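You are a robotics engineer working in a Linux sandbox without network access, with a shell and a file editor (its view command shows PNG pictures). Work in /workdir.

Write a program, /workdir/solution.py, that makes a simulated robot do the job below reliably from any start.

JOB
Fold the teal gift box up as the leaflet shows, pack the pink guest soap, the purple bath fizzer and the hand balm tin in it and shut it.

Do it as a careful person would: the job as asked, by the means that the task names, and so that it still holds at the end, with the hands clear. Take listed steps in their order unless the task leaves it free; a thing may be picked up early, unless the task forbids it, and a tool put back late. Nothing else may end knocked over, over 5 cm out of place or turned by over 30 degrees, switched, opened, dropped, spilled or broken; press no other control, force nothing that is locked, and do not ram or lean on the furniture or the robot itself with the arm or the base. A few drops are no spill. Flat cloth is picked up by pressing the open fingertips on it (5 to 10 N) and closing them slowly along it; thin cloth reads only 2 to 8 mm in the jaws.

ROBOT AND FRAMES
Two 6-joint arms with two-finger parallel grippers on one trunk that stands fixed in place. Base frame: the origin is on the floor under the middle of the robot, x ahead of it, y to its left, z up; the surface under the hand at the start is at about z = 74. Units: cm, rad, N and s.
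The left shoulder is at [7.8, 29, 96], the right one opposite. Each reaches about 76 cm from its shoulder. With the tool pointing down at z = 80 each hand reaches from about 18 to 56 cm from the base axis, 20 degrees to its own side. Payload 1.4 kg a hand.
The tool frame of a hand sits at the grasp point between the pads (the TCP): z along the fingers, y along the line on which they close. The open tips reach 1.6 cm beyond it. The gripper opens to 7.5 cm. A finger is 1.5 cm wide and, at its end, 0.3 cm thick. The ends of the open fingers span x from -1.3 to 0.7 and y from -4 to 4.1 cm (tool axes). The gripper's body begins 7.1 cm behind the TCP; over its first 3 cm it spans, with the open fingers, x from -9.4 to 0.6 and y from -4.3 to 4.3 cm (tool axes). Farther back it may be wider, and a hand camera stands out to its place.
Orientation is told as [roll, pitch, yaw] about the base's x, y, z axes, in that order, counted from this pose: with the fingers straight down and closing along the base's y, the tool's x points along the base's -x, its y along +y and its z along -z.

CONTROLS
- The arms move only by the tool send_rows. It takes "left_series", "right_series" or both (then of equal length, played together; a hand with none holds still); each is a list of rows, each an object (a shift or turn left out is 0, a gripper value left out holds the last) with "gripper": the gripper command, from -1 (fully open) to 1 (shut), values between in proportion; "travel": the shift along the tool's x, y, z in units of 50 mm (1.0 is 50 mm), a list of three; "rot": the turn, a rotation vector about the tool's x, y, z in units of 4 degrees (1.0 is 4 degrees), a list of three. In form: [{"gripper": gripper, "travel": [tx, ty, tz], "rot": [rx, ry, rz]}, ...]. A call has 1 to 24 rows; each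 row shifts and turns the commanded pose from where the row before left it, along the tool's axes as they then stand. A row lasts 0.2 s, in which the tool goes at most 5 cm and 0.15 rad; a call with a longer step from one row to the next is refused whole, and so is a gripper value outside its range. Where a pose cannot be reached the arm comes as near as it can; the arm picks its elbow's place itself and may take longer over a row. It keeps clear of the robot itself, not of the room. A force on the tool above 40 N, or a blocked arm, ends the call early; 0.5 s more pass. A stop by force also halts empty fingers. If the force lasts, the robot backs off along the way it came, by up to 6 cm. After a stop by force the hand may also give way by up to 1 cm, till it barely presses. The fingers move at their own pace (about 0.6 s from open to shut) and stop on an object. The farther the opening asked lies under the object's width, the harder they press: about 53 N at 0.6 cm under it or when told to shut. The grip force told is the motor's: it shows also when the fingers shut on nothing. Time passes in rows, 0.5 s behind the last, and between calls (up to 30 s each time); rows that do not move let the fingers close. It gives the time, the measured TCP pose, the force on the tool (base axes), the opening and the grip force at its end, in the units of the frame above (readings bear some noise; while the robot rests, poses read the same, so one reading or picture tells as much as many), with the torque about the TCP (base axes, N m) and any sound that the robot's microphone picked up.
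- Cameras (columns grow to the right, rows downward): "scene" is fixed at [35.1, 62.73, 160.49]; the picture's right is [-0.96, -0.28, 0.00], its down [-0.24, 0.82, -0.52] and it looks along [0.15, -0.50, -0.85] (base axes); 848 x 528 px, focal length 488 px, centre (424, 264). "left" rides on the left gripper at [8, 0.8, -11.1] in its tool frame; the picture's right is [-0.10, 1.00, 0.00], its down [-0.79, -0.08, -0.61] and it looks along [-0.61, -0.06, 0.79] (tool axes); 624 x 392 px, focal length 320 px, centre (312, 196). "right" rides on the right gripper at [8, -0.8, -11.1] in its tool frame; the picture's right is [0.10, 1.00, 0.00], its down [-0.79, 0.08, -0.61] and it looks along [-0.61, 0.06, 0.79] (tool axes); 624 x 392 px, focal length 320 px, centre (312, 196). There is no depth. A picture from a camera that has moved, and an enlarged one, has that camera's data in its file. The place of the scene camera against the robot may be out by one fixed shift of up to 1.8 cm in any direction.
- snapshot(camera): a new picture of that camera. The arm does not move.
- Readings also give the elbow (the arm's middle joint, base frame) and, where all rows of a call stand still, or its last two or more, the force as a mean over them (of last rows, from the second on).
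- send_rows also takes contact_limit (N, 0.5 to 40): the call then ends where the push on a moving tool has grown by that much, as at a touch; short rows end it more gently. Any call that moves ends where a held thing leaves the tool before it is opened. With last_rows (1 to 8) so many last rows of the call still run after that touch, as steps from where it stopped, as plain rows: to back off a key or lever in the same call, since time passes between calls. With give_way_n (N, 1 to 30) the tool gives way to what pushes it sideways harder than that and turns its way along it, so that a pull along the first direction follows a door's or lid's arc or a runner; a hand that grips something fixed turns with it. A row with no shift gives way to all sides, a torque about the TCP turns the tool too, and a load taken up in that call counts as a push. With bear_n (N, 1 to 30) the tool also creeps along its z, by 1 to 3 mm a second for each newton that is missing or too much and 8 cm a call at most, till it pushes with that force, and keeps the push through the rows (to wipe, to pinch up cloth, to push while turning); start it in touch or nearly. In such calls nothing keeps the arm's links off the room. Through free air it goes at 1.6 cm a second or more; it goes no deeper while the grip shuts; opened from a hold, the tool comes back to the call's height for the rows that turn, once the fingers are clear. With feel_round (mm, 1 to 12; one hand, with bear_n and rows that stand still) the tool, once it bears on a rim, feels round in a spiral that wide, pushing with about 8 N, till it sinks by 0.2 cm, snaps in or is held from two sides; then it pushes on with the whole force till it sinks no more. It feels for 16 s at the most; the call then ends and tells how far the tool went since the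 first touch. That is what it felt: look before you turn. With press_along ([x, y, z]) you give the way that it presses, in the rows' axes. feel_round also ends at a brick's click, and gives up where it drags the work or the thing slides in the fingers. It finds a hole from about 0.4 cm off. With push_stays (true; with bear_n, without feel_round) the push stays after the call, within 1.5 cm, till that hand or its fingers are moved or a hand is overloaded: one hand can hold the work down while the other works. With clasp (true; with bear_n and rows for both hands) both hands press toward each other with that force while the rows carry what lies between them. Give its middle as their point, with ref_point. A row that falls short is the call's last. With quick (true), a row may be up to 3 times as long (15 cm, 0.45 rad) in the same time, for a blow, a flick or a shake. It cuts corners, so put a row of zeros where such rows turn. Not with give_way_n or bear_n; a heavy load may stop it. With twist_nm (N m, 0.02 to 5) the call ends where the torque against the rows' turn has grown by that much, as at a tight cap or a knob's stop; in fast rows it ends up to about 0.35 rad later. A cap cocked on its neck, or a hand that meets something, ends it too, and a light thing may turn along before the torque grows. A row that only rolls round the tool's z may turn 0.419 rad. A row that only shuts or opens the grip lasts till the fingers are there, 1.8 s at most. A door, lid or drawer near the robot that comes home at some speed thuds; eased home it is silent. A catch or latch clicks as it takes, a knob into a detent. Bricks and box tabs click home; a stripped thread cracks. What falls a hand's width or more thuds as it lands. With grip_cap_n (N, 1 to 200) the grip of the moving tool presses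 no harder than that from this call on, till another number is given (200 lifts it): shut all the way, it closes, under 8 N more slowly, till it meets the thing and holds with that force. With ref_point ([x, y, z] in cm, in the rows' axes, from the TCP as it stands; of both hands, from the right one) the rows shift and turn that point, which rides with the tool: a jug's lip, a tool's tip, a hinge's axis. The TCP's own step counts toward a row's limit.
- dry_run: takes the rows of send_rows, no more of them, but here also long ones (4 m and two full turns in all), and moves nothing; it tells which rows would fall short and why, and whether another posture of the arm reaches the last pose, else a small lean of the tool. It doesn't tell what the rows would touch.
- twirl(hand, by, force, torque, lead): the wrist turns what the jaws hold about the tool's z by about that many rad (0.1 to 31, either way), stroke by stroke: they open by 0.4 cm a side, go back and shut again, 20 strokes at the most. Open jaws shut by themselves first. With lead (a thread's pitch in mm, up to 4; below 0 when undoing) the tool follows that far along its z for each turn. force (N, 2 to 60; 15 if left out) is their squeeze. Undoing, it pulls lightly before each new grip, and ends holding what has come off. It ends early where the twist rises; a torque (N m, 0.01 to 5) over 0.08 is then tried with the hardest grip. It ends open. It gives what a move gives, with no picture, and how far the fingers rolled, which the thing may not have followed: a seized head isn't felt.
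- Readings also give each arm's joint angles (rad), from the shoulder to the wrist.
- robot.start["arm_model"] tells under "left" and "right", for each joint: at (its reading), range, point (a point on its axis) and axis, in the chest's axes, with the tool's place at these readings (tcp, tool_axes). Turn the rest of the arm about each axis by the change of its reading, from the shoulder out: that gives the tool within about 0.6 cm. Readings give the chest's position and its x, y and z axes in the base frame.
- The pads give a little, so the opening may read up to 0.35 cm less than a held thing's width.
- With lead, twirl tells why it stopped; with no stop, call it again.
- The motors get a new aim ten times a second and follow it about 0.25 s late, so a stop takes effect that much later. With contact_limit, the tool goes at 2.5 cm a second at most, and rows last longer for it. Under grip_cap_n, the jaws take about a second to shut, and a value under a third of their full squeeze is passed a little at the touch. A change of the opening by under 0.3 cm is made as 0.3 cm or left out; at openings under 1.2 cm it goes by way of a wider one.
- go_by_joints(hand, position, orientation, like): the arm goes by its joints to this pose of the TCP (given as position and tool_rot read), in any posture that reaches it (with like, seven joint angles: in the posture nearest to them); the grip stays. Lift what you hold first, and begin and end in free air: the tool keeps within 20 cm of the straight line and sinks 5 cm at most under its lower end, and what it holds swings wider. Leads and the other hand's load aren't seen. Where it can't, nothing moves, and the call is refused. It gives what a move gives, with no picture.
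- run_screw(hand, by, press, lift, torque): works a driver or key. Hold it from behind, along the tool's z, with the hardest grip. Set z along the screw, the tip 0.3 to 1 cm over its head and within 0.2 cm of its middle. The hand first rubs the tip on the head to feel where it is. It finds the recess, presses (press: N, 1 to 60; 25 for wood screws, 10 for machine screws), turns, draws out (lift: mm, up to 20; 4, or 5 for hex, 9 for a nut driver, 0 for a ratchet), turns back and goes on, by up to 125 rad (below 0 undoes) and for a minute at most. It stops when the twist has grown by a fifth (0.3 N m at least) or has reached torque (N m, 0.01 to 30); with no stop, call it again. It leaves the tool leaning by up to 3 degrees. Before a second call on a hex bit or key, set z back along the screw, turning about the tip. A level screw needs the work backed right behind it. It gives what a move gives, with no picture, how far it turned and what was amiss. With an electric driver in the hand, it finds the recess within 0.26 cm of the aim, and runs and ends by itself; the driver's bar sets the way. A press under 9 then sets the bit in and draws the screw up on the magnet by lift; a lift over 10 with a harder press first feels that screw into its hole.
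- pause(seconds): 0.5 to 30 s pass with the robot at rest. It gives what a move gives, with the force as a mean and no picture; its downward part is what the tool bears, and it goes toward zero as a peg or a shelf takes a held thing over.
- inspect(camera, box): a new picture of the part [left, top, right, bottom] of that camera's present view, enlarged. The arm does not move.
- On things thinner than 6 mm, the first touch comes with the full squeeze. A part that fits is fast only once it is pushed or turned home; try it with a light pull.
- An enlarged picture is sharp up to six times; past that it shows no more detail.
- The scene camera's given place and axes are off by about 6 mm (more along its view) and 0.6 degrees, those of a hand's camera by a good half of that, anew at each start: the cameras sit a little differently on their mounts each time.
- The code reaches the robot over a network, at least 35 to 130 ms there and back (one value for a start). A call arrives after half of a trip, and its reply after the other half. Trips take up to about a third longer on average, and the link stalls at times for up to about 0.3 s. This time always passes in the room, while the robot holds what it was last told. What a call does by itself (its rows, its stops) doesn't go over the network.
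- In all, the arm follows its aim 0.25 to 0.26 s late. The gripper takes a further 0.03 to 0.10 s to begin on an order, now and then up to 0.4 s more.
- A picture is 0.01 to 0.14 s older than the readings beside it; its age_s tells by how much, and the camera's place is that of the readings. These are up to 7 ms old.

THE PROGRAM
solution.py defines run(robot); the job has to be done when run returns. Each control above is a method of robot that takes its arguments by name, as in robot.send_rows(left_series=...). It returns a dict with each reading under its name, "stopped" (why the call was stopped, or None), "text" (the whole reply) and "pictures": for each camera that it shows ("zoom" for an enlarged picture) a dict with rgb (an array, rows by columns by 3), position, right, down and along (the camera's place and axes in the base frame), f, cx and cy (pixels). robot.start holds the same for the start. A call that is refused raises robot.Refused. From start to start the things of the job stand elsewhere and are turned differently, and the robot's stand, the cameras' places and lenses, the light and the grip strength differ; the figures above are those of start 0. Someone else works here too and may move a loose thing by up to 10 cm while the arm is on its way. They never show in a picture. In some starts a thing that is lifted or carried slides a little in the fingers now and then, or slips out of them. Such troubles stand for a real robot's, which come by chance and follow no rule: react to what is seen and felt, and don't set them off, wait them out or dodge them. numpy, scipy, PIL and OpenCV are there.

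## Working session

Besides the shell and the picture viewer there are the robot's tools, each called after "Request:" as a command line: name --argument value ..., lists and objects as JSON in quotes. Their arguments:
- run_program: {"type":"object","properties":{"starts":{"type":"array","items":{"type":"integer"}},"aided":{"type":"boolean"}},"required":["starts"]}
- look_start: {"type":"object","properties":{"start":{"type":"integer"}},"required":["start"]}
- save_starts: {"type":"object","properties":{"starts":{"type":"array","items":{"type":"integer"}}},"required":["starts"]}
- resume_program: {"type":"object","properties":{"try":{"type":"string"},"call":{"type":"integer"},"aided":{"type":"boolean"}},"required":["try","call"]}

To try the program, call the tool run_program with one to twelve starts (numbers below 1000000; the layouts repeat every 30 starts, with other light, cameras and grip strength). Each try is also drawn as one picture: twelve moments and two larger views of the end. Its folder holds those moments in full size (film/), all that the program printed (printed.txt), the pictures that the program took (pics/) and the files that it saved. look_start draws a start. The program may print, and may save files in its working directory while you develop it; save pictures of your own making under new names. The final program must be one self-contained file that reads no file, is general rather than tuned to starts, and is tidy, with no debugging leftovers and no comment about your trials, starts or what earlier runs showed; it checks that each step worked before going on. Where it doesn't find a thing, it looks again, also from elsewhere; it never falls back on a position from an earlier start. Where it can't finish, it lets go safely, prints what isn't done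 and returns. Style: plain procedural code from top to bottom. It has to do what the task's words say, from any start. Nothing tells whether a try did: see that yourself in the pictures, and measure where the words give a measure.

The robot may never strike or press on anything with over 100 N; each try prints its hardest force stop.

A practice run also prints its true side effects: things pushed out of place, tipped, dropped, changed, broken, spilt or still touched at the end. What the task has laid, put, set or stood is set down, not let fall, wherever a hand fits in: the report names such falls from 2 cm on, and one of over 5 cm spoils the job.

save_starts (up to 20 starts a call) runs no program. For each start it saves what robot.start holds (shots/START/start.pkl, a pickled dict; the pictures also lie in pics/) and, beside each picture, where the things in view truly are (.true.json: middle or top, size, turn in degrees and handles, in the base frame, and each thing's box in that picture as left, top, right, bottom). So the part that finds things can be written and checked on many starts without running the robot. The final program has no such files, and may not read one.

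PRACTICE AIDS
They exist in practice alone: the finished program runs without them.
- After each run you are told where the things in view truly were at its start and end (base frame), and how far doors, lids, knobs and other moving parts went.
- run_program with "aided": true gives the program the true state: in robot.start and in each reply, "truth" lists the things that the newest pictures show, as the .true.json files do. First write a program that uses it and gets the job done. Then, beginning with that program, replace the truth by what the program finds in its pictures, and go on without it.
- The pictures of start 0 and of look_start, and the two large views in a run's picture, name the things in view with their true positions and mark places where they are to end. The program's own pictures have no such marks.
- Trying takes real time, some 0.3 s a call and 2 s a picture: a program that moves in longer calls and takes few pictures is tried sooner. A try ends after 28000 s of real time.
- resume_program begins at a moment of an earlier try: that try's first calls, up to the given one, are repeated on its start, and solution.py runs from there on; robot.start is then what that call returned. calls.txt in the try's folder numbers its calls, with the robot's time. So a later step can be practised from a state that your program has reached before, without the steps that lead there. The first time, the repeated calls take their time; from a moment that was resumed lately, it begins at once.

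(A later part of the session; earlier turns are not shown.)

```bash
cd /workdir && cat src/a_core.py src/b_model.py src/c_vis.py
```

```text
"""Folds the teal gift box as its leaflet shows, packs the soap, the fizzer and the tin, and shuts it.

The arms are first calibrated on the flat blank. After each step a jointed model of the box is
fitted to both hand cameras' pictures, and the step is repeated if its creases aren't as they
should be. A RuntimeError stands for a step that went wrong. Units: cm, N, degrees.
"""
import re

import numpy as np
import cv2
from scipy.spatial.transform import Rotation

TABLE = 74.0
HANDS = ("left", "right")
SIDE = {"left": 1, "right": -1}
TIP = np.array([0.0, 0.0, 1.6])           # middle of the shut fingertips, tool frame
APEXES = np.array([[0.55, -3.9, 1.6], [0.55, 3.9, 1.6]])    # the open fingertips' corners on the camera's side
SHOULDER = {hand: np.array([6.0, 30.0 * SIDE[hand]]) for hand in HANDS}
UP = np.array([0.0, 0.0, 1.0])
TEAL = 0.3                                # log(green / red) above which a pixel is card


# ---------------------------------------------------------------- geometry

def unit(v):
    v = np.asarray(v, float)
    return v / np.linalg.norm(v)


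def cross(a, b):
    return np.array([a[1] * b[2] - a[2] * b[1], a[2] * b[0] - a[0] * b[2], a[0] * b[1] - a[1] * b[0]])


def turn(vec):
    """Rotation matrix of a rotation vector (rad)."""
    return cv2.Rodrigues(np.asarray(vec, float))[0]


def turn_vec(rot):
    return Rotation.from_matrix(rot).as_rotvec()


def pose(rot=None, at=(0, 0, 0)):
    T = np.eye(4)
    if rot is not None:
        T[:3, :3] = rot
    T[:3, 3] = at
    return T


def inv(T):
    return pose(T[:3, :3].T, -T[:3, :3].T @ T[:3, 3])


def apply(T, points):
    return np.asarray(points, float) @ T[:3, :3].T + T[:3, 3]


def about(point, vec):
    """Pose that turns by a rotation vector about an axis through a point."""
    rot = turn(vec)
    return pose(rot, point - rot @ point)


def nudge(x):
    """Pose of a shift and a rotation vector."""
    return pose(turn(x[3:]), x[:3])


def flat_pose(x, y, yaw_deg):
    return pose(turn(UP * np.radians(yaw_deg)), (x, y, TABLE))


def bearing(v):
    return np.degrees(np.arctan2(v[1], v[0]))


def yaw_of(T):
    return bearing(T[:, 0])


def wrap(deg):
    return (deg + 180.0) % 360.0 - 180.0


def blend(A, B, t):
    rot = A[:3, :3] @ turn(t * turn_vec(A[:3, :3].T @ B[:3, :3]))
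    return pose(rot, A[:3, 3] + t * (B[:3, 3] - A[:3, 3]))


def heading(deg):
    return np.array([np.cos(np.radians(deg)), np.sin(np.radians(deg)), 0.0])


def swing(rot, lean, toward):
    """Swings the fingers by `lean` degrees toward the direction `toward`."""
    return turn(cross(heading(toward), UP) * np.radians(lean)) @ rot


def aim(face, lean=0.0, toward=0.0):
    """Tool axes: fingers down and camera on the side `face` (degrees about z), then swung."""
    x = heading(face)
    return swing(np.stack([x, cross(-UP, x), -UP], axis=1), lean, toward)


def low_corner(rot, aside=0.0):
    """The lowest corner of a fingertip that stands `aside` of the tool's middle, in the tool frame."""
    return np.array([-0.55 * np.sign(rot[2, 0]), aside, TIP[2]])


def backed(T, distance):
    return T @ pose(None, (0, 0, -distance))


def raised(T, height):
    return pose(None, (0, 0, height)) @ T


def tool_at(point, rot, on_tool=TIP):
    """Tool pose that brings the point `on_tool` to `point`."""
    return pose(rot, np.asarray(point, float) - rot @ on_tool)


# ---------------------------------------------------------------- arms

def other(hand):
    return HANDS[hand == "left"]


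def make_arm(start, hand):
    model = start["arm_model"][hand]
    used = [0, 1, 3, 4, 5, 6]
    chest = pose(np.array(start["chest axes"]).T, start["chest position"])
    u, _, vt = np.linalg.svd(np.array(model["tool_axes"]).T)
    return {"at": np.array(model["at"])[used], "range": np.array(model["range"])[used],
            "point": apply(chest, np.array(model["point"])[used]),
            "axis": np.array([unit(chest[:3, :3] @ model["axis"][i]) for i in used]),
            "tool": chest @ pose(u @ vt, model["tcp"])}


def forward(arm, q):
    """Tool pose, and a point and the direction of each joint's axis."""
    T = np.eye(4)
    points, axes = [], []
    for p, a, d in zip(arm["point"], arm["axis"], q - arm["at"]):
        points.append(T[:3, :3] @ p + T[:3, 3])
        axes.append(T[:3, :3] @ a)
        T = T @ about(p, a * d)
    return T @ arm["tool"], np.array(points), np.array(axes)


def solve_joints(arm, goal, q, limits=None):
    """Joint angles nearest to a tool pose, and by how much (cm) they miss it."""
    q = np.array(q, float)
    low, high = (arm["range"] if limits is None else limits).T
    for _ in range(40):
        T, points, axes = forward(arm, q)
        err = np.r_[goal[:3, 3] - T[:3, 3], 15 * turn_vec(goal[:3, :3] @ T[:3, :3].T)]
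        miss = np.linalg.norm(err)
        if miss < 0.02:
            break
        J = np.vstack([np.cross(axes, T[:3, 3] - points).T, 15 * axes.T])
        slope = J.T @ err
        J = J * ~(((q <= low) & (slope < 0)) | ((q >= high) & (slope > 0)))
        step = np.linalg.solve(J.T @ J + 0.5 * np.eye(6), J.T @ err)
        moved = np.clip(q + step * 0.4 / max(0.4, np.abs(step).max()), low, high)
        if np.abs(moved - q).max() < 2e-4:
            break
        q = moved
    return q, miss


def read_pose(reply, hand):
    rot = Rotation.from_euler("xyz", reply[hand + "_tool_rot"]).as_matrix()
    return pose(rot @ np.diag([-1.0, 1.0, -1.0]), reply[hand + "_position"])


def read_joints(reply, hand):
    return np.array(reply[hand + "_joint angles"])[[0, 1, 3, 4, 5, 6]]


# ---------------------------------------------------------------- the blank

THICK = 0.26
MIDDLE = np.array([0.0, 5.6, 0.0])        # the blank's centre of mass


def mirrored(outline):
    return [(-u, v) for u, v in reversed(outline)]


def both_halves(half):
    return half + mirrored(half)


def make_panels():
    """Each panel of the flat blank: parent, a point of its crease, the crease's direction, outline.
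    Box frame: origin under the middle of the floor, u across, v toward the lid, z up."""
    panels = {"floor": (None, (0, 0), (1, 0, 0), both_halves([(9.65, -8.15), (9.65, 8.15)])),
              "front": ("floor", (0, -8.15), (-1, 0, 0), both_halves([(9.75, -13.45), (9.7, -8.15)])),
              "top": ("front", (0, -13.45), (-1, 0, 0), both_halves([(9.3, -14.2), (9.3, -13.45)])),
              "inner": ("top", (0, -14.2), (-1, 0, 0),
                        both_halves([(3.4, -19.3), (3.8, -19.62), (6.8, -19.62), (7.2, -19.3),
                                     (9.0, -19.3), (9.3, -14.2)])),
              "back": ("floor", (0, 8.15), (1, 0, 0), both_halves([(9.6, 8.15), (9.6, 13.45)])),
              "lid": ("back", (0, 13.45), (1, 0, 0), both_halves([(9.2, 13.45), (9.2, 28.8)])),
              "flap": ("lid", (0, 28.8), (1, 0, 0), both_halves([(8.65, 28.8), (7.5, 33.25)]))}
    for s, sign in (("+", 1), ("-", -1)):
        for name, parent, at, axis, outline in (
                ("side", "floor", (9.65, 0), (0, -sign, 0), [(9.65, -7.9), (14.9, -7.9), (14.9, 7.9), (9.65, 7.9)]),
                ("front ear", "side" + s, (0, -7.9), (-1, 0, 0),
                 [(9.9, -7.9), (9.9, -13.85), (13.65, -13.85), (14.7, -11.8), (14.7, -7.9)]),
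                ("back ear", "side" + s, (0, 7.9), (1, 0, 0),
                 [(14.7, 7.9), (14.7, 11.8), (13.65, 13.85), (9.9, 13.85), (9.9, 7.9)]),
                ("wing", "lid", (9.2, 0), (0, -sign, 0),
                 [(9.2, 14.1), (9.9, 14.2), (10.75, 14.65), (11.7, 15.6), (12.75, 17.25), (13.6, 19.0),
                  (13.6, 26.3), (9.2, 28.2)])):
            panels[name + s] = (parent, (sign * at[0], at[1]), axis, outline if sign > 0 else mirrored(outline))
    return {name: {"parent": parent, "crease": np.array([*at, THICK / 2]), "axis": np.array(axis, float),
                   "outline": np.array(outline)} for name, (parent, at, axis, outline) in panels.items()}


PANELS = make_panels()
SLOTS = [np.array([(a, -7.85), (a, -7.35), (b, -7.35), (b, -7.85)]) for a, b in ((3.55, 7.15), (-7.15, -3.55))]


def hinge(name, angle):
    return about(PANELS[name]["crease"], PANELS[name]["axis"] * np.radians(angle))


def panel_poses(folds):
    """Pose of each panel in the box frame, for the creases' angles. Floor and back wall
    share a crease that stays on the table: both their angles count from the table."""
    poses = {"floor": hinge("back", -folds.get("floor", 0))}
    for name, panel in list(PANELS.items())[1:]:
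        parent = np.eye(4) if name == "back" else poses[panel["parent"]]
        poses[name] = parent @ hinge(name, folds[name]) if folds.get(name) else parent
    return poses


def panel_corners(poses):
    return [p["outline"] @ T[:3, :2].T + T[:3, 2] * THICK / 2 + T[:3, 3] for p, T in zip(PANELS.values(), poses.values())]


def inside(points, outline):
    """Which 2-D points lie in a polygon."""
    a, b = outline, np.roll(outline, -1, axis=0)
    x, y = points[:, :1], points[:, 1:2]
    slope = (b[:, 0] - a[:, 0]) / (b[:, 1] - a[:, 1] + 1e-12)
    return (((a[:, 1] > y) != (b[:, 1] > y)) & (x < a[:, 0] + slope * (y - a[:, 1]))).sum(1) % 2 == 1


def make_rim(spacing=0.6):
    """Points along all panels' outlines: panel index, place, outward normal, and whether it is a crease."""
    index, places, normals = [], [], []
    loops = [(i, p["outline"]) for i, p in enumerate(PANELS.values())] + [(0, slot) for slot in SLOTS]
    for i, outline in loops:
        for a, b in zip(outline, np.roll(outline, -1, axis=0)):
            count = int(round(np.linalg.norm(b - a) / spacing))
            for t in (np.arange(count) + 0.5) / max(count, 1):
                index.append(i)
                places.append([*(a + t * (b - a)), THICK / 2])
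                normals.append(unit([b[1] - a[1], a[0] - b[0], 0]))
    index, places, normals = np.array(index), np.array(places), np.array(normals)
    beyond = (places + 0.05 * normals)[:, :2]
    crease = np.any([inside(beyond, p["outline"]) & (index != i) for i, p in enumerate(PANELS.values())], axis=0)
    return {"panel": index, "at": places, "out": normals, "crease": crease}


RIM = make_rim()


# ---------------------------------------------------------------- pictures

GRID = 0.5                                # cm a pixel in views from above
GRID_X, GRID_Y = np.arange(0, 100, GRID), np.arange(-70, 85, GRID)
GROUND = np.stack(np.broadcast_arrays(GRID_X[:, None], GRID_Y, TABLE), axis=-1)


def camera_pose(picture):
    u, _, vt = np.linalg.svd(np.stack([picture["right"], picture["down"], picture["along"]], axis=1))
    return pose(u @ vt, picture["position"])


def pixels(picture, points):
    """Pixel places of points given in the camera's frame."""
    depth = np.maximum(points[..., 2:], 0.5)
    return points[..., :2] / depth * picture["f"] + (picture["cx"] - 0.5, picture["cy"] - 0.5)


def in_view(picture, points, margin=3):
    height, width = picture["rgb"].shape[:2]
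    places = pixels(picture, points)
    return (points[..., 2] > 3) & (places > margin).all(-1) & (places < (width - 1 - margin, height - 1 - margin)).all(-1)


def sample(image, places):
    flat = places.reshape(-1, places.shape[-2], 2).astype(np.float32)
    values = cv2.remap(image, flat[..., 0], flat[..., 1], cv2.INTER_LINEAR, borderMode=cv2.BORDER_REPLICATE)
    return values.reshape(places.shape[:-1] + image.shape[2:])


def log_colours(picture):
    return np.log(cv2.GaussianBlur(picture["rgb"].astype(np.float32), (0, 0), 0.8) + 6)


def tealness(picture):
    colours = log_colours(picture)
    return colours[..., 1] - colours[..., 0] - picture.get("cast", 0)


def from_above(picture, camera, image, height=0.0):
    """An image of the picture's size, laid on a level plane: rows along x, columns along y; and what of it is in view."""
    points = apply(inv(camera), GROUND + height * UP)
    return sample(image, pixels(picture, points)), in_view(picture, points)


def colour_cast(picture, camera):
    """How much greener than usual a camera shows the blank, which has to be in view."""
    teal, seen = from_above(picture, camera, tealness(picture))
    seen &= (np.abs(GRID_X - 46) < 24)[:, None] & (np.abs(GRID_Y - 22) < 38)
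    return np.percentile(teal[seen], 92) - 0.62


def wood_colour(pictures, box):
    """The colour that a camera shows round the flat blank."""
    local = apply(inv(box), GROUND)
    around = (np.abs(local[..., 0]) < 22) & (np.abs(local[..., 1] - 7) < 32)
    colours = []
    for picture in pictures:
        colour, seen = from_above(picture, picture["pose"], log_colours(picture))
        colours.append(colour[around & seen & (colour[..., 2] - colour[..., 0] < -0.2)])
    return np.median(np.concatenate(colours), axis=0)


def colour_masks(picture, wood):
    """Which pixels show the table, the card and each of the things, by their colour against the table's."""
    red, green, blue = np.moveaxis(log_colours(picture) - wood, -1, 0)
    blue = blue - red
    green = green - red - blue / 3
    return {"table": (np.abs(green) < 0.06) & (np.abs(blue) < 0.16) & (red > -0.8),
            "brown": (blue < 0.16) & (red > -1.0), "card": tealness(picture) > TEAL,
            "soap": (green < -0.045) & (green > -0.22) & (blue > 0.14) & (blue < 0.48) & (red > -0.65),
            "fizzer": (green < -0.12) & (blue > 0.48), "tin": (green > 0.07) & (blue < -0.12)}


def find_blank(picture, camera):
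    """Where the flat blank covers the most teal, and the share of it that is seen teal."""
    teal, seen = from_above(picture, camera, tealness(picture), THICK)
    votes = cv2.copyMakeBorder((np.where(teal > TEAL, 1.0, -0.3) * seen).astype(np.float32), 72, 72, 72, 72, cv2.BORDER_CONSTANT)
    best = (-np.inf, None)
    for yaw in range(0, 360, 3):
        shape = np.zeros((145, 145), np.float32)
        for panel in PANELS.values():
            corners = panel["outline"] @ flat_pose(0, 0, yaw)[:2, :2].T / GRID + 72
            cv2.fillPoly(shape, [np.round(corners[:, ::-1] * 16).astype(np.int32)], 1.0, shift=4)
        score = cv2.matchTemplate(votes, shape, cv2.TM_CCORR) / shape.sum()
        row, column = np.unravel_index(score.argmax(), score.shape)
        if score[row, column] > best[0]:
            best = (score[row, column], flat_pose(GRID_X[row], GRID_Y[column], yaw))
    return best[1], best[0]


def covered(poses, eye, points, short_of=None):
    """Which rays from the eye through the points meet a panel (at least `short_of` cm before the point)."""
    hit = np.zeros(len(points), bool)
    for name, T in poses.items():
        back = inv(T)
        e, p = apply(back, eye), apply(back, points)
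        t = (THICK / 2 - e[2]) / (p[:, 2] - e[2] + 1e-9)
        ok = (t > 0) & ~hit
        if short_of is not None:
            ok &= (1 - t) * np.linalg.norm(p - e, axis=1) > short_of
        at = (e + t[ok, None] * (p[ok] - e))[:, :2]
        within = inside(at, PANELS[name]["outline"])
        if name == "floor":
            within &= ~(inside(at, SLOTS[0]) | inside(at, SLOTS[1]))
        hit[ok] |= within
    return hit


def fit_flat(picture, view, reaches=(24, 12, 6, 3, 3)):
    """Fits the view (box frame to camera frame) to the flat blank's outline. Also gives the fit's
    information matrix, and how many points of the outline agree with it."""
    teal = tealness(picture)
    poses = panel_poses({})
    rim, out = RIM["at"][~RIM["crease"]], RIM["out"][~RIM["crease"]]
    for reach in reaches:
        eye = inv(view)[:3, 3]
        at = rim + np.where(((eye - rim) * out).sum(1) > 0, -1, 1)[:, None] * UP * THICK / 2
        points = apply(view, at)
        places = pixels(picture, points)
        along = pixels(picture, apply(view, at + 0.1 * np.cross(UP, out))) - places
        normals = along[:, ::-1] * (1, -1) / (np.linalg.norm(along, axis=1)[:, None] + 1e-9)
        normals *= np.sign(((pixels(picture, apply(view, at + 0.1 * out)) - places) * normals).sum(1))[:, None]
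        use = in_view(picture, points) & ~covered(poses, eye, rim + 0.4 * out)
        if use.sum() < 20:
            return view, np.zeros((6, 6)), 0
        points, places, normals = points[use], places[use], normals[use]
        steps = np.arange(-reach - 3, reach + 3.1, 0.5)
        profile = sample(teal, places[:, None] + normals[:, None] * steps[:, None])
        drop = (profile[:, 4:-8] - profile[:, 8:-4]) * ((profile[:, :-12] > TEAL) & (profile[:, 12:] < TEAL - 0.1))
        drop *= 1 - 0.3 * np.abs(steps[6:-6]) / reach
        found = drop.max(1) > 0.15
        points, normals, off = points[found], normals[found], steps[6:-6][drop.argmax(1)][found]
        slope = np.c_[normals, -(normals * points[:, :2]).sum(1) / points[:, 2]] * (picture["f"] / points[:, 2:])
        J = np.c_[slope, np.cross(points, slope)]
        x = np.zeros(6)
        for scale in (reach, reach / 2, reach / 4, max(reach / 6, 0.7)):
            weight = 1 / (1 + ((J @ x - off) / scale) ** 2) ** 2
            information = J.T @ (J * weight[:, None]) + np.diag([0.5] * 3 + [200] * 3)
            x = np.linalg.solve(information, J.T @ (weight * off))
        view = nudge(x) @ view
    return view, information, int((np.abs(J @ x - off) < 1.2).sum())


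def find_apexes(pictures, mount):
    """Pixel places of the two open fingertips: the tops of what stays dark in all of a hand's pictures."""
    green = np.median([cv2.GaussianBlur(p["rgb"][..., 1].astype(np.float32), (0, 0), 0.6) for p in pictures], axis=0)
    places = []
    for u, v in np.round(pixels(pictures[0], apply(inv(mount), APEXES))).astype(int):
        patch = cv2.resize(green[v - 30:v + 40, u - 35:u + 35], None, fx=4, fy=4, interpolation=cv2.INTER_LINEAR)
        dark = patch < (np.percentile(patch[-40:], 8) + np.median(patch[:60])) / 2
        count, labels, stats, _ = cv2.connectedComponentsWithStats(dark.astype(np.uint8))
        if count < 2:
            return None
        rows, columns = np.nonzero(labels == 1 + stats[1:, cv2.CC_STAT_AREA].argmax())
        top = rows < rows.min() + 8
        places.append((u - 35 + (columns[top].mean() - 1.5) / 4, v - 30 + (rows.min() - 2) / 4))
    return np.array(places)
```

```bash
cd /workdir && cat src/d_move.py src/e_cal.py
```

```text
# ---------------------------------------------------------------- moving

STIFFNESS = np.array([80.0, 80, 80, 10, 10, 10])          # of the joints' control, N m per rad
FLEX = np.radians([0.15, 0.05, 0.02, 0.6, 0.55, 0.4])      # beyond the motors, rad per N m
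FRICTION = np.array([0.4, 0.7, 0.7, 0.06, 0.06, 0.06])    # N m
NO_PUSH = np.zeros(3)


def connect(robot):
    """All that the program knows of the robot, the table, the box and the things to pack."""
    start = robot.start
    return {"robot": robot, "reply": start, "clicks": 0,
            "arm": {h: make_arm(start, h) for h in HANDS},
            "command": {h: read_pose(start, h) for h in HANDS},
            "width": {h: start[h + "_grip_width"] for h in HANDS},
            "aim": {}, "unsure": set(), "tip": {h: TIP for h in HANDS},
            "dq": {h: np.zeros(6) for h in HANDS}, "mount": {h: np.zeros(6) for h in HANDS},
            "cast": {}, "wood": {}, "folds": dict.fromkeys(PANELS, 0.0), "things": {}}


def motor_torque(rig, hand):
    q = read_joints(rig["reply"], hand)
    return STIFFNESS * (solve_joints(rig["arm"][hand], rig["command"][hand], q)[0] - q)


def joints(rig, hand):
    """The true joint angles."""
    return read_joints(rig["reply"], hand) + rig["dq"][hand] - FLEX * motor_torque(rig, hand)


def actual(rig, hand):
    arm, reply = rig["arm"][hand], rig["reply"]
    return forward(arm, joints(rig, hand))[0] @ inv(forward(arm, read_joints(reply, hand))[0]) @ read_pose(reply, hand)


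def levers(arm, q, tip):
    """Joint torques (N m) per newton at the fingertips."""
    T, points, axes = forward(arm, q)
    return np.cross(axes, apply(T, tip) - points) / 100


def felt(rig, hand):
    """The force that the fingertips exert, from how far the joints lag behind their command."""
    lever = levers(rig["arm"][hand], read_joints(rig["reply"], hand), rig["tip"][hand])
    return np.linalg.lstsq(lever / FRICTION[:, None], motor_torque(rig, hand) / FRICTION, rcond=None)[0]


def aimed(rig, hand):
    return rig["aim"].get(hand) or (actual(rig, hand), NO_PUSH, rig["width"][hand])


def limits(rig, hand):
    """The range of the true joint angles that moves are planned in: short of the ends, the elbow never straight."""
    span = rig["arm"][hand]["range"] + rig["dq"][hand][:, None] + (0.05, -0.05)
    span[2, 0] = 0.55
    return span


def command_for(rig, hand, q, push):
    """The pose to command so that the arm stands at the true joint angles q and exerts the force `push`."""
    arm = rig["arm"][hand]
    return forward(arm, q - rig["dq"][hand] + levers(arm, q, rig["tip"][hand]) @ push * (1 / STIFFNESS + FLEX))[0]


def rows_between(A, B, step=4.9, twist=0.145):
    d = inv(A) @ B
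    return max(1, int(np.ceil(max(np.linalg.norm(d[:3, 3]) / step, np.linalg.norm(turn_vec(d[:3, :3])) / twist) - 1e-6)))


def send(rig, commands, **options):
    """Plays equally long lists of (commanded pose, opening) for one or both hands."""
    rows, poses = {h: [] for h in commands}, {h: [rig["command"][h]] for h in commands}
    for goals in zip(*commands.values()):
        count = max(rows_between(poses[h][-1], goal) for h, (goal, _) in zip(commands, goals))
        for hand, (goal, width) in zip(commands, goals):
            first, rig["width"][hand] = poses[hand][-1], width
            for t in (np.arange(count) + 1) / count:
                poses[hand].append(blend(first, goal, t))
                step = inv(poses[hand][-2]) @ poses[hand][-1]
                rows[hand].append({"travel": (step[:3, 3] / 5).tolist(), "gripper": float(np.clip(1 - width / 3.75, -1, 1)),
                                   "rot": (np.degrees(turn_vec(step[:3, :3])) / 4).tolist()})
    for first in range(0, len(rows[hand]), 24):
        reply = rig["reply"] = rig["robot"].send_rows(**{h + "_series": r[first:first + 24] for h, r in rows.items()}, **options)
        short = re.search(r"\(row (\d+):[^)]*short by ([\d.]+) cm", reply["text"])
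        for hand in commands:
            rig["command"][hand] = poses[hand][:first + 25][-1]
            if short:
                A, B = poses[hand][first + int(short[1]) - 1:][:2]
                rig["command"][hand] = blend(B, A, min(1, float(short[2]) / max(0.1, np.linalg.norm(B[:3, 3] - A[:3, 3]))))
            if reply["stopped"]:
                rig["command"][hand] = read_pose(reply, hand)
        rig["clicks"] += sum(line.count("click") for line in re.findall(r"heard: (.*)", reply["text"]))
        if short or reply["stopped"]:
            rig["unsure"] |= set(commands)
            rig["aim"].clear()
            raise RuntimeError(reply["stopped"] or "an arm fell short of its way")


def glide(rig, paths, step=2.5, **options):
    """Moves through waypoints (tool pose, force to exert, opening or None), `step` cm a row."""
    commands = {h: [] for h in paths}
    last = {h: aimed(rig, h) for h in paths}
    q = {h: joints(rig, h) for h in paths}
    for k in range(max(len(p) for p in paths.values())):
        goals = {h: p[min(k, len(p) - 1)] for h, p in paths.items()}
        goals = {h: (T, push, last[h][2] if width is None else width) for h, (T, push, width) in goals.items()}
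        count = max(max(rows_between(last[h][0], goals[h][0], step, min(0.13, 0.08 * step + 0.03)),
                        int(np.ceil(np.linalg.norm(goals[h][1] - last[h][1]) / (4 * step)))) for h in paths)
        for h in paths:
            (A, push_a, width_a), (B, push_b, width_b) = last[h], goals[h]
            for t in (np.arange(count) + 1) / count:
                q[h] = solve_joints(rig["arm"][h], blend(A, B, t), q[h], limits(rig, h))[0]
                commands[h].append((command_for(rig, h, q[h], push_a + t * (push_b - push_a)), width_a + t * (width_b - width_a)))
        last = goals
    rig["aim"].update(last)
    send(rig, commands, **options)


def best_joints(rig, hand, T, q=None):
    """Joint angles for a pose, with the wrist rolled whichever way reaches it, and their miss."""
    q = joints(rig, hand) if q is None else q
    best = None
    for roll in (q[5], -1.4, 0, 1.4):
        found = solve_joints(rig["arm"][hand], T, np.r_[q[:5], roll], limits(rig, hand))
        if best is None or found[1] < best[1] - 0.05:
            best = found
        if found[1] < 0.05:
            break
    return best


def reaches(rig, hand, T):
    q, miss = best_joints(rig, hand, T)
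    return miss < 0.1 and q[2] > 0.7


def plain(T, width=None):
    return T, NO_PUSH, width


def transit(rig, goals):
    """Goes up till clear of the box, over to each goal by the joints, and down to it."""
    height = max(8, 3.5 + np.concatenate(panel_corners(panel_poses(rig["folds"])))[:, 2].max())
    paths = {}
    for hand, (T, _, width) in goals.items():
        arm, now = rig["arm"][hand], actual(rig, hand)
        first, last = (raised(P, max(0, TABLE + height + TIP[2] - P[2, 3])) for P in (now, T))
        qa = solve_joints(arm, first, joints(rig, hand), limits(rig, hand))[0]
        qb = best_joints(rig, hand, last, qa)[0]
        paths[hand] = [plain(now), plain(forward(arm, qa)[0])]
        paths[hand] += [plain(forward(arm, qa + t * (qb - qa))[0], width) for t in (0.25, 0.5, 0.75, 1)] + [plain(T)] * 2
    glide(rig, paths, 3.5)


def make_room(rig, hand, y):
    """Parks the other hand, unless it is well clear of this one's work at y."""
    s = -SIDE[hand]
    if s * actual(rig, other(hand))[1, 3] < min(s * y + 24, 33):
        transit(rig, {other(hand): plain(tool_at((28, 35 * s, 94), aim(180 - 20 * s)))})


def grip(rig, hand, width, **options):
    """Moves the fingers alone, and gives the opening that they come to."""
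    rig["aim"][hand] = (*aimed(rig, hand)[:2], width)
    send(rig, {hand: [(rig["command"][hand], width)]}, **options)
    return rig["reply"][hand + "_grip_width"]


def let_go(rig, hand, width=3.0):
    grip(rig, hand, width)
    glide(rig, {hand: [plain(backed(aimed(rig, hand)[0], 4))]}, 2)


def retreat(rig, hand, distance):
    now = actual(rig, hand)
    glide(rig, {hand: [plain(backed(now, 0.5)), plain(backed(now, distance))]})


def stay(rig, hand):
    """Tells the arm to stand where it is, so that its commanded pose is known again after a stop."""
    reply = rig["reply"]
    try:
        rig["reply"] = rig["robot"].go_by_joints(hand=hand, position=list(reply[hand + "_position"]),
                                                 orientation=list(reply[hand + "_tool_rot"]), like=list(reply[hand + "_joint angles"]))
    except rig["robot"].Refused:
        return
    rig["command"][hand] = read_pose(reply, hand)
    rig["aim"].pop(hand, None)
    rig["unsure"].discard(hand)


def stand_clear(rig):
    """After a mishap: both hands let go and draw back."""
    for hand in ("right", "left") * 2:
        try:
            if hand in rig["unsure"]:
                stay(rig, hand)
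            if actual(rig, hand)[2, 3] < TABLE + 8 or rig["reply"][hand + "_gripper_force"] > 3 or hand in rig["unsure"]:
                opening = rig["reply"][hand + "_grip_width"]
                grip(rig, hand, min(7.5, opening + 3.5) if opening > 0.1 else 1.2)
                retreat(rig, hand, 8)
        except RuntimeError as error:
            print(f"The {hand} hand was held up in drawing back: {error}")
    for hand in list(rig["unsure"]):
        stay(rig, hand)


# ---------------------------------------------------------------- calibration

SPREAD = np.r_[np.radians([0.8, 0.8, 1.0, 2.0, 2.0, 4.0]), [0.4] * 3, np.radians([0.4] * 3)]    # joints, camera mount
ARM_NOISE = np.r_[[0.1] * 3, np.radians([0.3] * 3)]
HOME = {"left": (26, 22), "right": (26, -8)}              # where the hands look at the box from


def within_reach(rig, hand, T):
    """A waypoint with open fingers: the pose, drawn in until the arm reaches it with ease."""
    T = T.copy()
    for _ in range(16):
        if reaches(rig, hand, T):
            break
        T[:3, 3] += 2 * unit((24, 24 * SIDE[hand], 86) - T[:3, 3])
    return plain(T, 7.5)


def lookout(rig, hand, x, y):
    return within_reach(rig, hand, tool_at((x, y, 96), aim(180, 5 if x < 30 else -5, 180)))


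def take(rig, hand):
    """A new picture, with the camera's true pose as far as it is known."""
    picture = dict(rig["robot"].snapshot(camera=hand)["pictures"][hand], cast=rig["cast"].get(hand, 0), hand=hand)
    picture["pose"] = actual(rig, hand) @ inv(read_pose(rig["reply"], hand)) @ camera_pose(picture) @ nudge(rig["mount"][hand])
    return picture


def least_squares(residuals, x, rounds=3):
    for _ in range(rounds):
        now = residuals(x)
        J = np.array([(residuals(x + 1e-4 * e) - now) / 1e-4 for e in np.eye(len(x))]).T
        x = x - np.linalg.lstsq(J, now, rcond=None)[0]
    return x


def view_error(rig, sight, offsets, box):
    """How far a measured view of the box is from the one that follows from the arm's joints, in units of its noise."""
    tool = forward(rig["arm"][sight["hand"]], sight["joints"] + offsets[:6])[0]
    d = sight["view"] @ inv(box) @ tool @ sight["mount"] @ nudge(offsets[6:])
    return sight["weight"] @ np.r_[d[:3, 3], turn_vec(d[:3, :3])]


def calibrate(rig, sights, box, apexes):
    """Finds the offsets of both arms' joints and cameras together with the blank's pose; gives that and the misfits."""
    def unpack(x):
        return box @ nudge(np.r_[x[:2], 0, 0, 0, x[2]]), {"left": x[3:15], "right": x[15:]}

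    def residuals(x):
        B, offsets = unpack(x)
        parts = [x[:3] / (2.0, 2.0, 0.05), x[3:] / np.tile(SPREAD, 2)]
        parts += [view_error(rig, sight, offsets[sight["hand"]], B) for sight in sights]
        for hand, (picture, mount, places) in apexes.items():
            parts.append((pixels(picture, apply(inv(mount @ nudge(offsets[hand][6:])), APEXES)) - places).ravel() / 1.5)
        return np.concatenate(parts)

    x = np.concatenate([np.zeros(3)] + [np.r_[rig["dq"][h], rig["mount"][h]] for h in HANDS])
    B, offsets = unpack(least_squares(residuals, x, 2))
    for hand in HANDS:
        rig["dq"][hand], rig["mount"][hand] = offsets[hand][:6], offsets[hand][6:]
    return B, [np.linalg.norm(view_error(rig, sight, offsets[sight["hand"]], B)) for sight in sights]


def sight_flat(rig, hand, box, rough):
    """Takes a picture of the flat blank and measures the camera's pose against it; None if that fails."""
    picture = take(rig, hand)
    if hand not in rig["cast"]:
        picture["cast"] = rig["cast"][hand] = colour_cast(picture, picture["pose"])
    view = inv(picture["pose"]) @ box
    guesses = np.random.default_rng(0).normal(size=(12 if rough else 3, 6)) * (1, 1, 1, 0.04, 0.04, 0.06)
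    fits = [fit_flat(picture, nudge(x * (k > 0)) @ view, (40, 24, 12, 6, 3, 3)) for k, x in enumerate(guesses)]
    fits = [fit for fit in fits if rows_between(inv(view), inv(fit[0]), 7, 0.25) == 1]
    view, information, agreeing = max(fits, key=lambda fit: fit[2], default=(None, None, 0))
    if agreeing < 60:
        return None
    arm, reply = rig["arm"][hand], rig["reply"]
    noise = 9 * np.linalg.inv(information) + np.diag(ARM_NOISE ** 2)
    return {"hand": hand, "picture": picture, "view": view, "joints": joints(rig, hand) - rig["dq"][hand],
            "mount": inv(forward(arm, read_joints(reply, hand))[0]) @ camera_pose(picture),
            "weight": np.linalg.cholesky(np.linalg.inv(noise)).T}


def spot_blank(rig, attempt):
    """The blank's rough pose, from the scene camera and else from the hands."""
    picture = dict(rig["robot"].snapshot(camera="scene")["pictures"]["scene"])
    picture["cast"] = colour_cast(picture, camera_pose(picture))
    finds = [find_blank(picture, camera_pose(picture))]
    if attempt or finds[0][1] < 0.5:
        for hand, y in (("left", 36), ("left", 20), ("right", 0), ("right", -20)):
            make_room(rig, hand, y)
            transit(rig, {hand: lookout(rig, hand, 30, y)})
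            picture = take(rig, hand)
            finds.append(find_blank(picture, picture["pose"]))
    box, share = max(finds[attempt % 2:], key=lambda find: find[1])
    if share < 0.35:
        raise RuntimeError("no flat blank in view")
    return box


def survey(rig, box):
    """Looks at the flat blank with both hands from several sides and calibrates on it. Gives the pictures."""
    sights, apexes = [], {}
    for hand in HANDS:
        s, pictures = SIDE[hand], []
        make_room(rig, hand, -40 * s)
        views = [lookout(rig, hand, *HOME[hand])]
        for face, lean, toward, height in ((0, 0, 0, 15), (60, 15, 0, 12), (0, 25, 180, 14),
                                           (-75, 0, 0, 12), (-85, 20, 90, 9), (-30, 20, -90, 10)):
            at = box[:3, 3] - 5 * heading(s * face) + UP * height
            at[:2] = np.clip(at[:2], (32, -15), (44, 28 + 10 * s))
            views.insert(-1, within_reach(rig, hand, tool_at(at, aim(180 + s * face, lean, s * toward))))
        for view in views:
            transit(rig, {hand: view})
            sight = sight_flat(rig, hand, box, rough=len(pictures) < 3)
            if sight:
                sights.append(sight)
                pictures.append(sight["picture"])
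                box, misfits = calibrate(rig, sights, box, apexes)
        if len(pictures) < 4:
            raise RuntimeError(f"the {hand} camera didn't make out the blank")
        rig["wood"][hand] = wood_colour(pictures, box)
        mount = inv(read_pose(rig["robot"].start, hand)) @ camera_pose(rig["robot"].start["pictures"][hand])
        places = find_apexes(pictures, mount)
        if places is not None:
            apexes[hand] = (pictures[0], mount, places)
    for _ in range(3):
        rig["box"], misfits = calibrate(rig, sights, box, apexes)
        if max(misfits) < 6:
            return [dict(sight["picture"], pose=rig["box"] @ inv(sight["view"])) for sight in sights]
        sights.pop(np.argmax(misfits))
    raise RuntimeError("the views of the blank disagree")
```

```bash
cd /workdir && cat src/f_look.py src/h_things.py
```

```text
# ---------------------------------------------------------------- seeing the box

def climb(score, x, steps, halvings):
    """Changes one number at a time as long as the score rises, in ever smaller steps."""
    x, best = np.array(x, float), score(np.array(x, float))
    for level in range(halvings):
        for _ in range(8):
            before = best
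            for move in np.diag(steps)[np.nonzero(steps)] / 2 ** level:
                for tried in (x + move, x - move):
                    value = score(tried)
                    if value > best:
                        x, best = tried, value
                        break
            if best == before:
                break
    return x, best


def silhouette(picture, polygons):
    """Mask of what polygons in the base frame cover in a picture."""
    mask = np.zeros(picture["rgb"].shape[:2], np.uint8)
    places = np.round(pixels(picture, apply(inv(picture["pose"]), np.concatenate(polygons))) * 16).astype(np.int32)
    for polygon in np.split(places, np.cumsum([len(p) for p in polygons])[:-1]):
        cv2.fillConvexPoly(mask, cv2.convexHull(polygon), 1, shift=4)
    return mask


def card_evidence(rig, picture):
    """For each pixel a vote for or against card, and how much it looks like a cut edge amid card."""
    masks = colour_masks(picture, rig["wood"][picture["hand"]])
    ridge = cv2.morphologyEx(np.clip(tealness(picture), 0, 0.55), cv2.MORPH_BLACKHAT, np.ones((7, 7), np.uint8))
    return dict(picture, votes=masks["card"].astype(np.int8) - masks["brown"], ridge=cv2.GaussianBlur(ridge, (0, 0), 1.5))


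def box_score(pictures, box, folds):
    poses = {name: box @ T for name, T in panel_poses(folds).items()}
    polygons = panel_corners(poses)
    cut = ~RIM["crease"]
    each = np.array(list(poses.values()))[RIM["panel"][cut]]
    rim = np.einsum("nij,nj->ni", each[:, :3, :3], RIM["at"][cut]) + each[:, :3, 3]
    rim = rim[(each[:, 2, :3] * RIM["out"][cut]).sum(1) > 0.3]
    score = 0.0
    for picture in pictures:
        score += cv2.sumElems(picture["votes"] * silhouette(picture, polygons).view(np.int8))[0]
        if len(rim):
            score += 50 * sample(picture["ridge"], pixels(picture, apply(inv(picture["pose"]), rim))).sum()
    return score


def fit_box(pictures, box, folds, names):
    """Fits the box's place and the named creases' angles. Gives the score, the place and all angles."""
    def state(x):
        return box @ pose(None, (*x[:2], 0)) @ about(MIDDLE, UP * np.radians(x[2])), {**folds, **dict(zip(names, x[3:]))}

    def score(x):
        return box_score(pictures, *state(x)) - 0.3 * np.abs(x - first)[3:].sum() - 100 * np.maximum(lowest - x[3:], 0).sum()

    first = np.r_[0, 0, 0, [folds[name] for name in names]]
    lowest = np.array([-60 if "ear" in name else 0 for name in names])
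    x, _ = climb(score, first, np.r_[2, 2, 6, np.zeros(len(names))], 4)
    for k, low in enumerate(lowest, 3):
        x = max([x] + [np.r_[x[:k], angle, x[k + 1:]] for angle in range(low, 130, 6)], key=score)
    x, best = climb(score, x, np.r_[0.4, 0.4, 1.2, np.full(len(names), 8)], 4)
    return best, *state(x)


def agreement(pictures, box, folds):
    """The share of the card, as seen or as modelled, on which the two agree."""
    polygons = [apply(box, corners) for corners in panel_corners(panel_poses(folds))]
    votes = np.array([picture["votes"] for picture in pictures])
    model = np.array([silhouette(picture, polygons) for picture in pictures]) > 0
    return (model & (votes > 0)).sum() / ((votes > 0).sum() + (model & (votes < 0)).sum() + 1)


def look(rig, expected):
    """Finds the box's place and the angles of the creases in `expected`, which may as well be unchanged."""
    for attempt, (ahead, left) in enumerate(((0, 0), (8, 12), (8, -14))):
        transit(rig, {hand: lookout(rig, hand, x + ahead, y + left) for hand, (x, y) in HOME.items()})
        pictures = [card_evidence(rig, take(rig, hand)) for hand in HANDS]
        guesses = [(rig["box"], {**rig["folds"], **expected})] + [(rig["box"], rig["folds"])] * bool(expected)
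        _, box, folds = max((fit_box(pictures, *guess, list(expected)) for guess in guesses), key=lambda fit: fit[0])
        if agreement(pictures, box, folds) < 0.8:
            turned = [box @ about(MIDDLE, UP * np.radians(angle)) for angle in (0, -40, 40)]
            _, box, folds = max((fit_box(pictures, B, folds, list(PANELS)) for B in turned), key=lambda fit: fit[0])
        if agreement(pictures, box, folds) >= 0.8 - 0.05 * attempt:
            rig["box"], rig["folds"] = box, folds
            return
    raise RuntimeError("the box can't be made out")


def carry_out(rig, what, work, goal, place=None):
    """Does a step and looks at the result, a few times if need be. The goal gives for some
    creases the least, the usual and the greatest angle; `place` first puts the box where it is needed."""
    for _ in range(4):
        if place:
            place()
        try:
            work()
            trouble = None
        except RuntimeError as error:
            trouble = error
            stand_clear(rig)
        look(rig, {name: usual for name, (_, usual, _) in goal.items()})
        wrong = [f"{name} at {rig['folds'][name]:.0f} degrees" for name, (low, _, high) in goal.items()
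                 if not low <= rig["folds"][name] <= high]
        if not trouble and not wrong:
            return
        print(f"Trouble with {what}: {trouble or ', '.join(wrong)}.")
    raise RuntimeError(f"{what} didn't work")


# ---------------------------------------------------------------- the things to pack

def ring(radius):
    return [radius * heading(angle)[:2] for angle in range(0, 360, 20)]


def solid(outline, heights):
    return np.array([(*point, z) for point in outline for z in heights])


# shape: the part that has the thing's colour; size: its length and width; slot: its place in the box
THINGS = {"soap": {"shape": solid(both_halves([(3.8, -2.4), (3.8, 2.4)]), (1.2, 2.4)), "size": (7.8, 5.0), "slot": (-0.3, 3.3)},
          "fizzer": {"shape": solid(ring(2.35), (0.6, 2.2)), "size": (4.8, 4.8), "slot": (-6, -2.8)},
          "tin": {"shape": solid(ring(2.15), (2.0,)), "size": (5.2, 5.2), "slot": (5.3, -2.8)}}


def find_thing(rig, picture, name):
    """The thing's pose in a picture, and how many pixels bear it out; None if it doesn't show."""
    masks, shape = colour_masks(picture, rig["wood"][picture["hand"]]), THINGS[name]["shape"]
    own = cv2.morphologyEx(masks[name].astype(np.uint8), cv2.MORPH_CLOSE, np.ones((3, 3), np.uint8))
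    if name == "soap":
        own[cv2.dilate(masks["fizzer"].astype(np.uint8), np.ones((11, 11), np.uint8)) > 0] = 0
    votes = np.where(own > 0, 1, -1 * (masks["table"] | masks["card"])).astype(np.int8)
    above, seen = from_above(picture, picture["pose"], own.astype(np.float32), 2.0)
    above = cv2.blur(above * (seen & (GROUND[..., 0] < 76) & (on_table(rig, GROUND) > -2)), (13, 13))
    if above.max() < 0.08:
        return None

    def covering(x):
        return silhouette(picture, [apply(flat_pose(*x), shape)])

    def score(x):
        return cv2.sumElems(votes * covering(x).view(np.int8))[0]

    at = GROUND[np.unravel_index(above.argmax(), above.shape)][:2]
    yaws = range(0, 180, 30) if name == "soap" else [0]
    x, best = max((climb(score, (*at, yaw), (1.2, 1.2, 16 * (name == "soap")), 5) for yaw in yaws), key=lambda fit: fit[1])
    return (flat_pose(*x), best) if best > max(60, 0.25 * covering(x).sum()) else None


def find_things(rig, names):
    """Looks for things from one place after another, till each has been seen."""
    missing = set(names)
    last = np.clip(np.mean([T[1, 3] for name, T in rig["things"].items() if name in names] or -20), -38, -8)
    for hand, x, y in (("right", 25, last), ("right", 32, -8), ("right", 36, -32), ("left", 32, 12), ("left", 26, 34)):
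        make_room(rig, hand, y)
        transit(rig, {hand: lookout(rig, hand, x, y)})
        picture = take(rig, hand)
        for name in THINGS:
            found = find_thing(rig, picture, name)
            if found:
                rig["things"][name] = found[0]
                missing.discard(name)
        if not missing:
            return
    raise RuntimeError(f"not found: {', '.join(sorted(missing))}")


def gap_to_things(rig, name, points):
    """The least distance of points from the things other than the named one."""
    gaps = [np.inf]
    for other_name, T in rig["things"].items():
        if other_name != name:
            local, half = np.abs(apply(inv(T), points)[:, :2]), np.array(THINGS[other_name]["size"]) / 2
            radius = 0.5 if other_name == "soap" else half[0]
            gaps.append(np.linalg.norm(np.maximum(local - half + radius, 0), axis=1).min() - radius)
    return min(gaps)


def fingers_fit(rig, name, T, width):
    """Whether the fingers, opened so far, are clear of the other things and of the box's walls."""
    points = apply(T, [(x, s * (width / 2 + 0.3), 1.6 - up) for s in (-1, 1) for up in range(5) for x in (0.6, -0.5 - 0.9 * up)])
    poses = panel_poses(rig["folds"])
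    walls = np.concatenate([apply(rig["box"] @ P, RIM["at"][RIM["panel"] == k]) for k, P in enumerate(poses.values())])
    gaps = np.linalg.norm(walls[walls[:, 2] > TABLE + 1.5, None, :2] - points[points[:, 2] < TABLE + 5.8, :2], axis=-1)
    return gap_to_things(rig, name, points[points[:, 2] < TABLE + 2.8]) > 0.5 and gaps.min(initial=9) > 0.6


def grasps(rig, name, leans):
    """The right hand's poses that can take a thing, the handiest first."""
    thing = rig["things"][name]
    easy = 180 + bearing(thing[:2, 3] - SHOULDER["right"]) / 2
    faces = yaw_of(thing) + np.array([0, 180]) if name == "soap" else easy + np.arange(-100, 101, 20)
    for lean in leans:
        for face in sorted(faces, key=lambda f: abs(wrap(f - easy))):
            T = tool_at(thing[:3, 3] + (0.6 + lean / 150) * UP - lean / 80 * heading(face), aim(face, lean, face + 180))
            if fingers_fit(rig, name, T, 7.5) and fits(rig, "right", T) and reaches(rig, "right", raised(T, 7)):
                yield T


def plan_carry(rig, name, places, leans):
    """The hand's poses for taking a thing and for setting it down on the first of the places that will do, or None."""
    thing, (length, width) = rig["things"][name], THINGS[name]["size"]
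    outline = solid(both_halves([(length / 2, v * width / 2) for v in (-1, 0, 1)]) + [(0, width / 2), (0, -width / 2)]
                    if name == "soap" else ring(width / 2), (0,))
    for _, T in zip(range(4), grasps(rig, name, leans)):
        for at, face in places:
            move = pose(None, at - thing[:3, 3]) @ about(thing[:3, 3], UP * np.radians(face - yaw_of(T)))
            if (gap_to_things(rig, name, apply(move @ thing, outline)) > 0.5 and fingers_fit(rig, name, move @ T, width + 1)
                    and fits(rig, "right", move @ T) and reaches(rig, "right", raised(move @ T, 7))):
                return T, move @ T
    return None


def draw_nearer(rig, name):
    """Slides a thing that can't be taken where it lies, with the fingertips on its top."""
    at = rig["things"][name][:3, 3]
    best = bearing(np.array([40, -26]) - at[:2])
    for length in (10, 6):
        for direction in best + np.array([0, -25, 25, -50, 50, -80, 80, -120, 120]):
            way = at + np.linspace(0, length, 4)[:, None] * heading(direction)
            if gap_to_things(rig, name, way[1:]) > THINGS[name]["size"][0] / 2 + 0.5 and on_table(rig, way[-1]) > 5:
                points = way + 0.7 * heading(direction) + THINGS[name]["shape"][:, 2].max() * UP
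                plan = plan_stroke(rig, points, (8, 25, 40, 52, 62))
                if plan:
                    stroke(rig, *plan, points, 4, 2.5)
                    return
    raise RuntimeError(f"the {name} can't be reached")


def carry(rig, name, places, leans, height):
    """Tries once to take a thing to one of the places. Ends early where it first has to be drawn nearer or has moved."""
    hand, width = "right", THINGS[name]["size"][1]
    plan = plan_carry(rig, name, places, leans)
    if not plan:
        draw_nearer(rig, name)
        return
    rig["tip"][hand] = TIP
    make_room(rig, hand, max(T[1, 3] for T in plan))
    transit(rig, {hand: plain(raised(plan[0], 5), 7.5)})
    found = find_thing(rig, take(rig, hand), name)
    if not found or np.linalg.norm(found[0][:2, 3] - rig["things"][name][:2, 3]) > 2.5:
        return
    rig["things"][name] = found[0]
    plan = plan_carry(rig, name, places, leans)
    if not plan:
        return
    A, B = plan
    glide(rig, {hand: [plain(raised(A, 3.5)), plain(A)]}, 1.5)
    if abs(grip(rig, hand, 0, grip_cap_n=15) - width + 0.1) > 0.6:
        raise RuntimeError(f"the {name} isn't in the fingers")
    glide(rig, {hand: [plain(raised(A, height)), plain(raised(B, height))]}, 2.5)
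    glide(rig, {hand: [plain(B), (B, -1.5 * UP, None)]}, 1.3)
    grip(rig, hand, width + 1)
    glide(rig, {hand: [plain(raised(B, height + 1))]}, 2)


def move_thing(rig, name, arrived, places, leans, height):
    """Carries a thing until it is seen to have arrived."""
    for _ in range(7):
        if arrived(rig["things"][name]):
            return
        try:
            carry(rig, name, places(), leans, height)
        except RuntimeError as error:
            print(f"Trouble with the {name}: {error}.")
            stand_clear(rig)
        find_things(rig, [name])
    raise RuntimeError(f"the {name} didn't get to its place")


def free_spots(rig, name):
    """Places on the right of the table where a thing is out of the way and easy to take, the best first."""
    spots = GROUND[::4, ::4].reshape(-1, 3)
    spots = spots[(spots[:, 1] < -29) & (spots[:, 0] > 31) & (on_table(rig, spots) > 6) & (on_grid(rig["room"], spots) > 6)
                  & (np.linalg.norm(spots[:, :2] - SHOULDER["right"], axis=1) < 53)]
    spots = [spot for spot in spots if gap_to_things(rig, name, spot[None]) > THINGS[name]["size"][0] / 2 + 2.2]
    return [(spot, 180) for spot in sorted(spots, key=lambda s: abs(s[1] + 37) + 0.1 * abs(s[0] - 36))[:25]]


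def clear_table(rig):
    """Sets the things aside, the nearest first, to make room for folding."""
    def aside(T):
        return T[1, 3] < -28.5 and (T[1, 3] < -32 or not free_spots(rig, name) or free_spots(rig, name)[0][0][1] > -34)

    find_things(rig, THINGS)
    for name in sorted(THINGS, key=lambda n: np.linalg.norm(rig["things"][n][:2, 3] - SHOULDER["right"])):
        move_thing(rig, name, aside, lambda: free_spots(rig, name), (12, 0, 22, 31, 39), 3.5)


def in_box(rig, T):
    return (np.abs(apply(inv(rig["box"]), T[:3, 3])[:2]) < (7.5, 6)).all()


def slots(rig, name):
    """Places in the box, from the thing's own outward."""
    own = np.array(THINGS[name]["slot"])
    reach = (8.2 - THINGS[name]["size"][0] / 2) * np.linspace(-1, 1, 7)
    spots = sorted([own] + [np.array([u, v]) for u in reach for v in (-3, -1, 1, 3.6)], key=lambda s: np.linalg.norm(s - own))
    return [(apply(rig["box"], (*spot, THICK)), yaw_of(rig["box"]) + 180) for spot in spots]


def pack(rig):
    find_things(rig, THINGS)
    for name in THINGS:
        move_thing(rig, name, lambda T: in_box(rig, T), lambda: slots(rig, name), (15, 5, 22), 7)
    look(rig, {})
```

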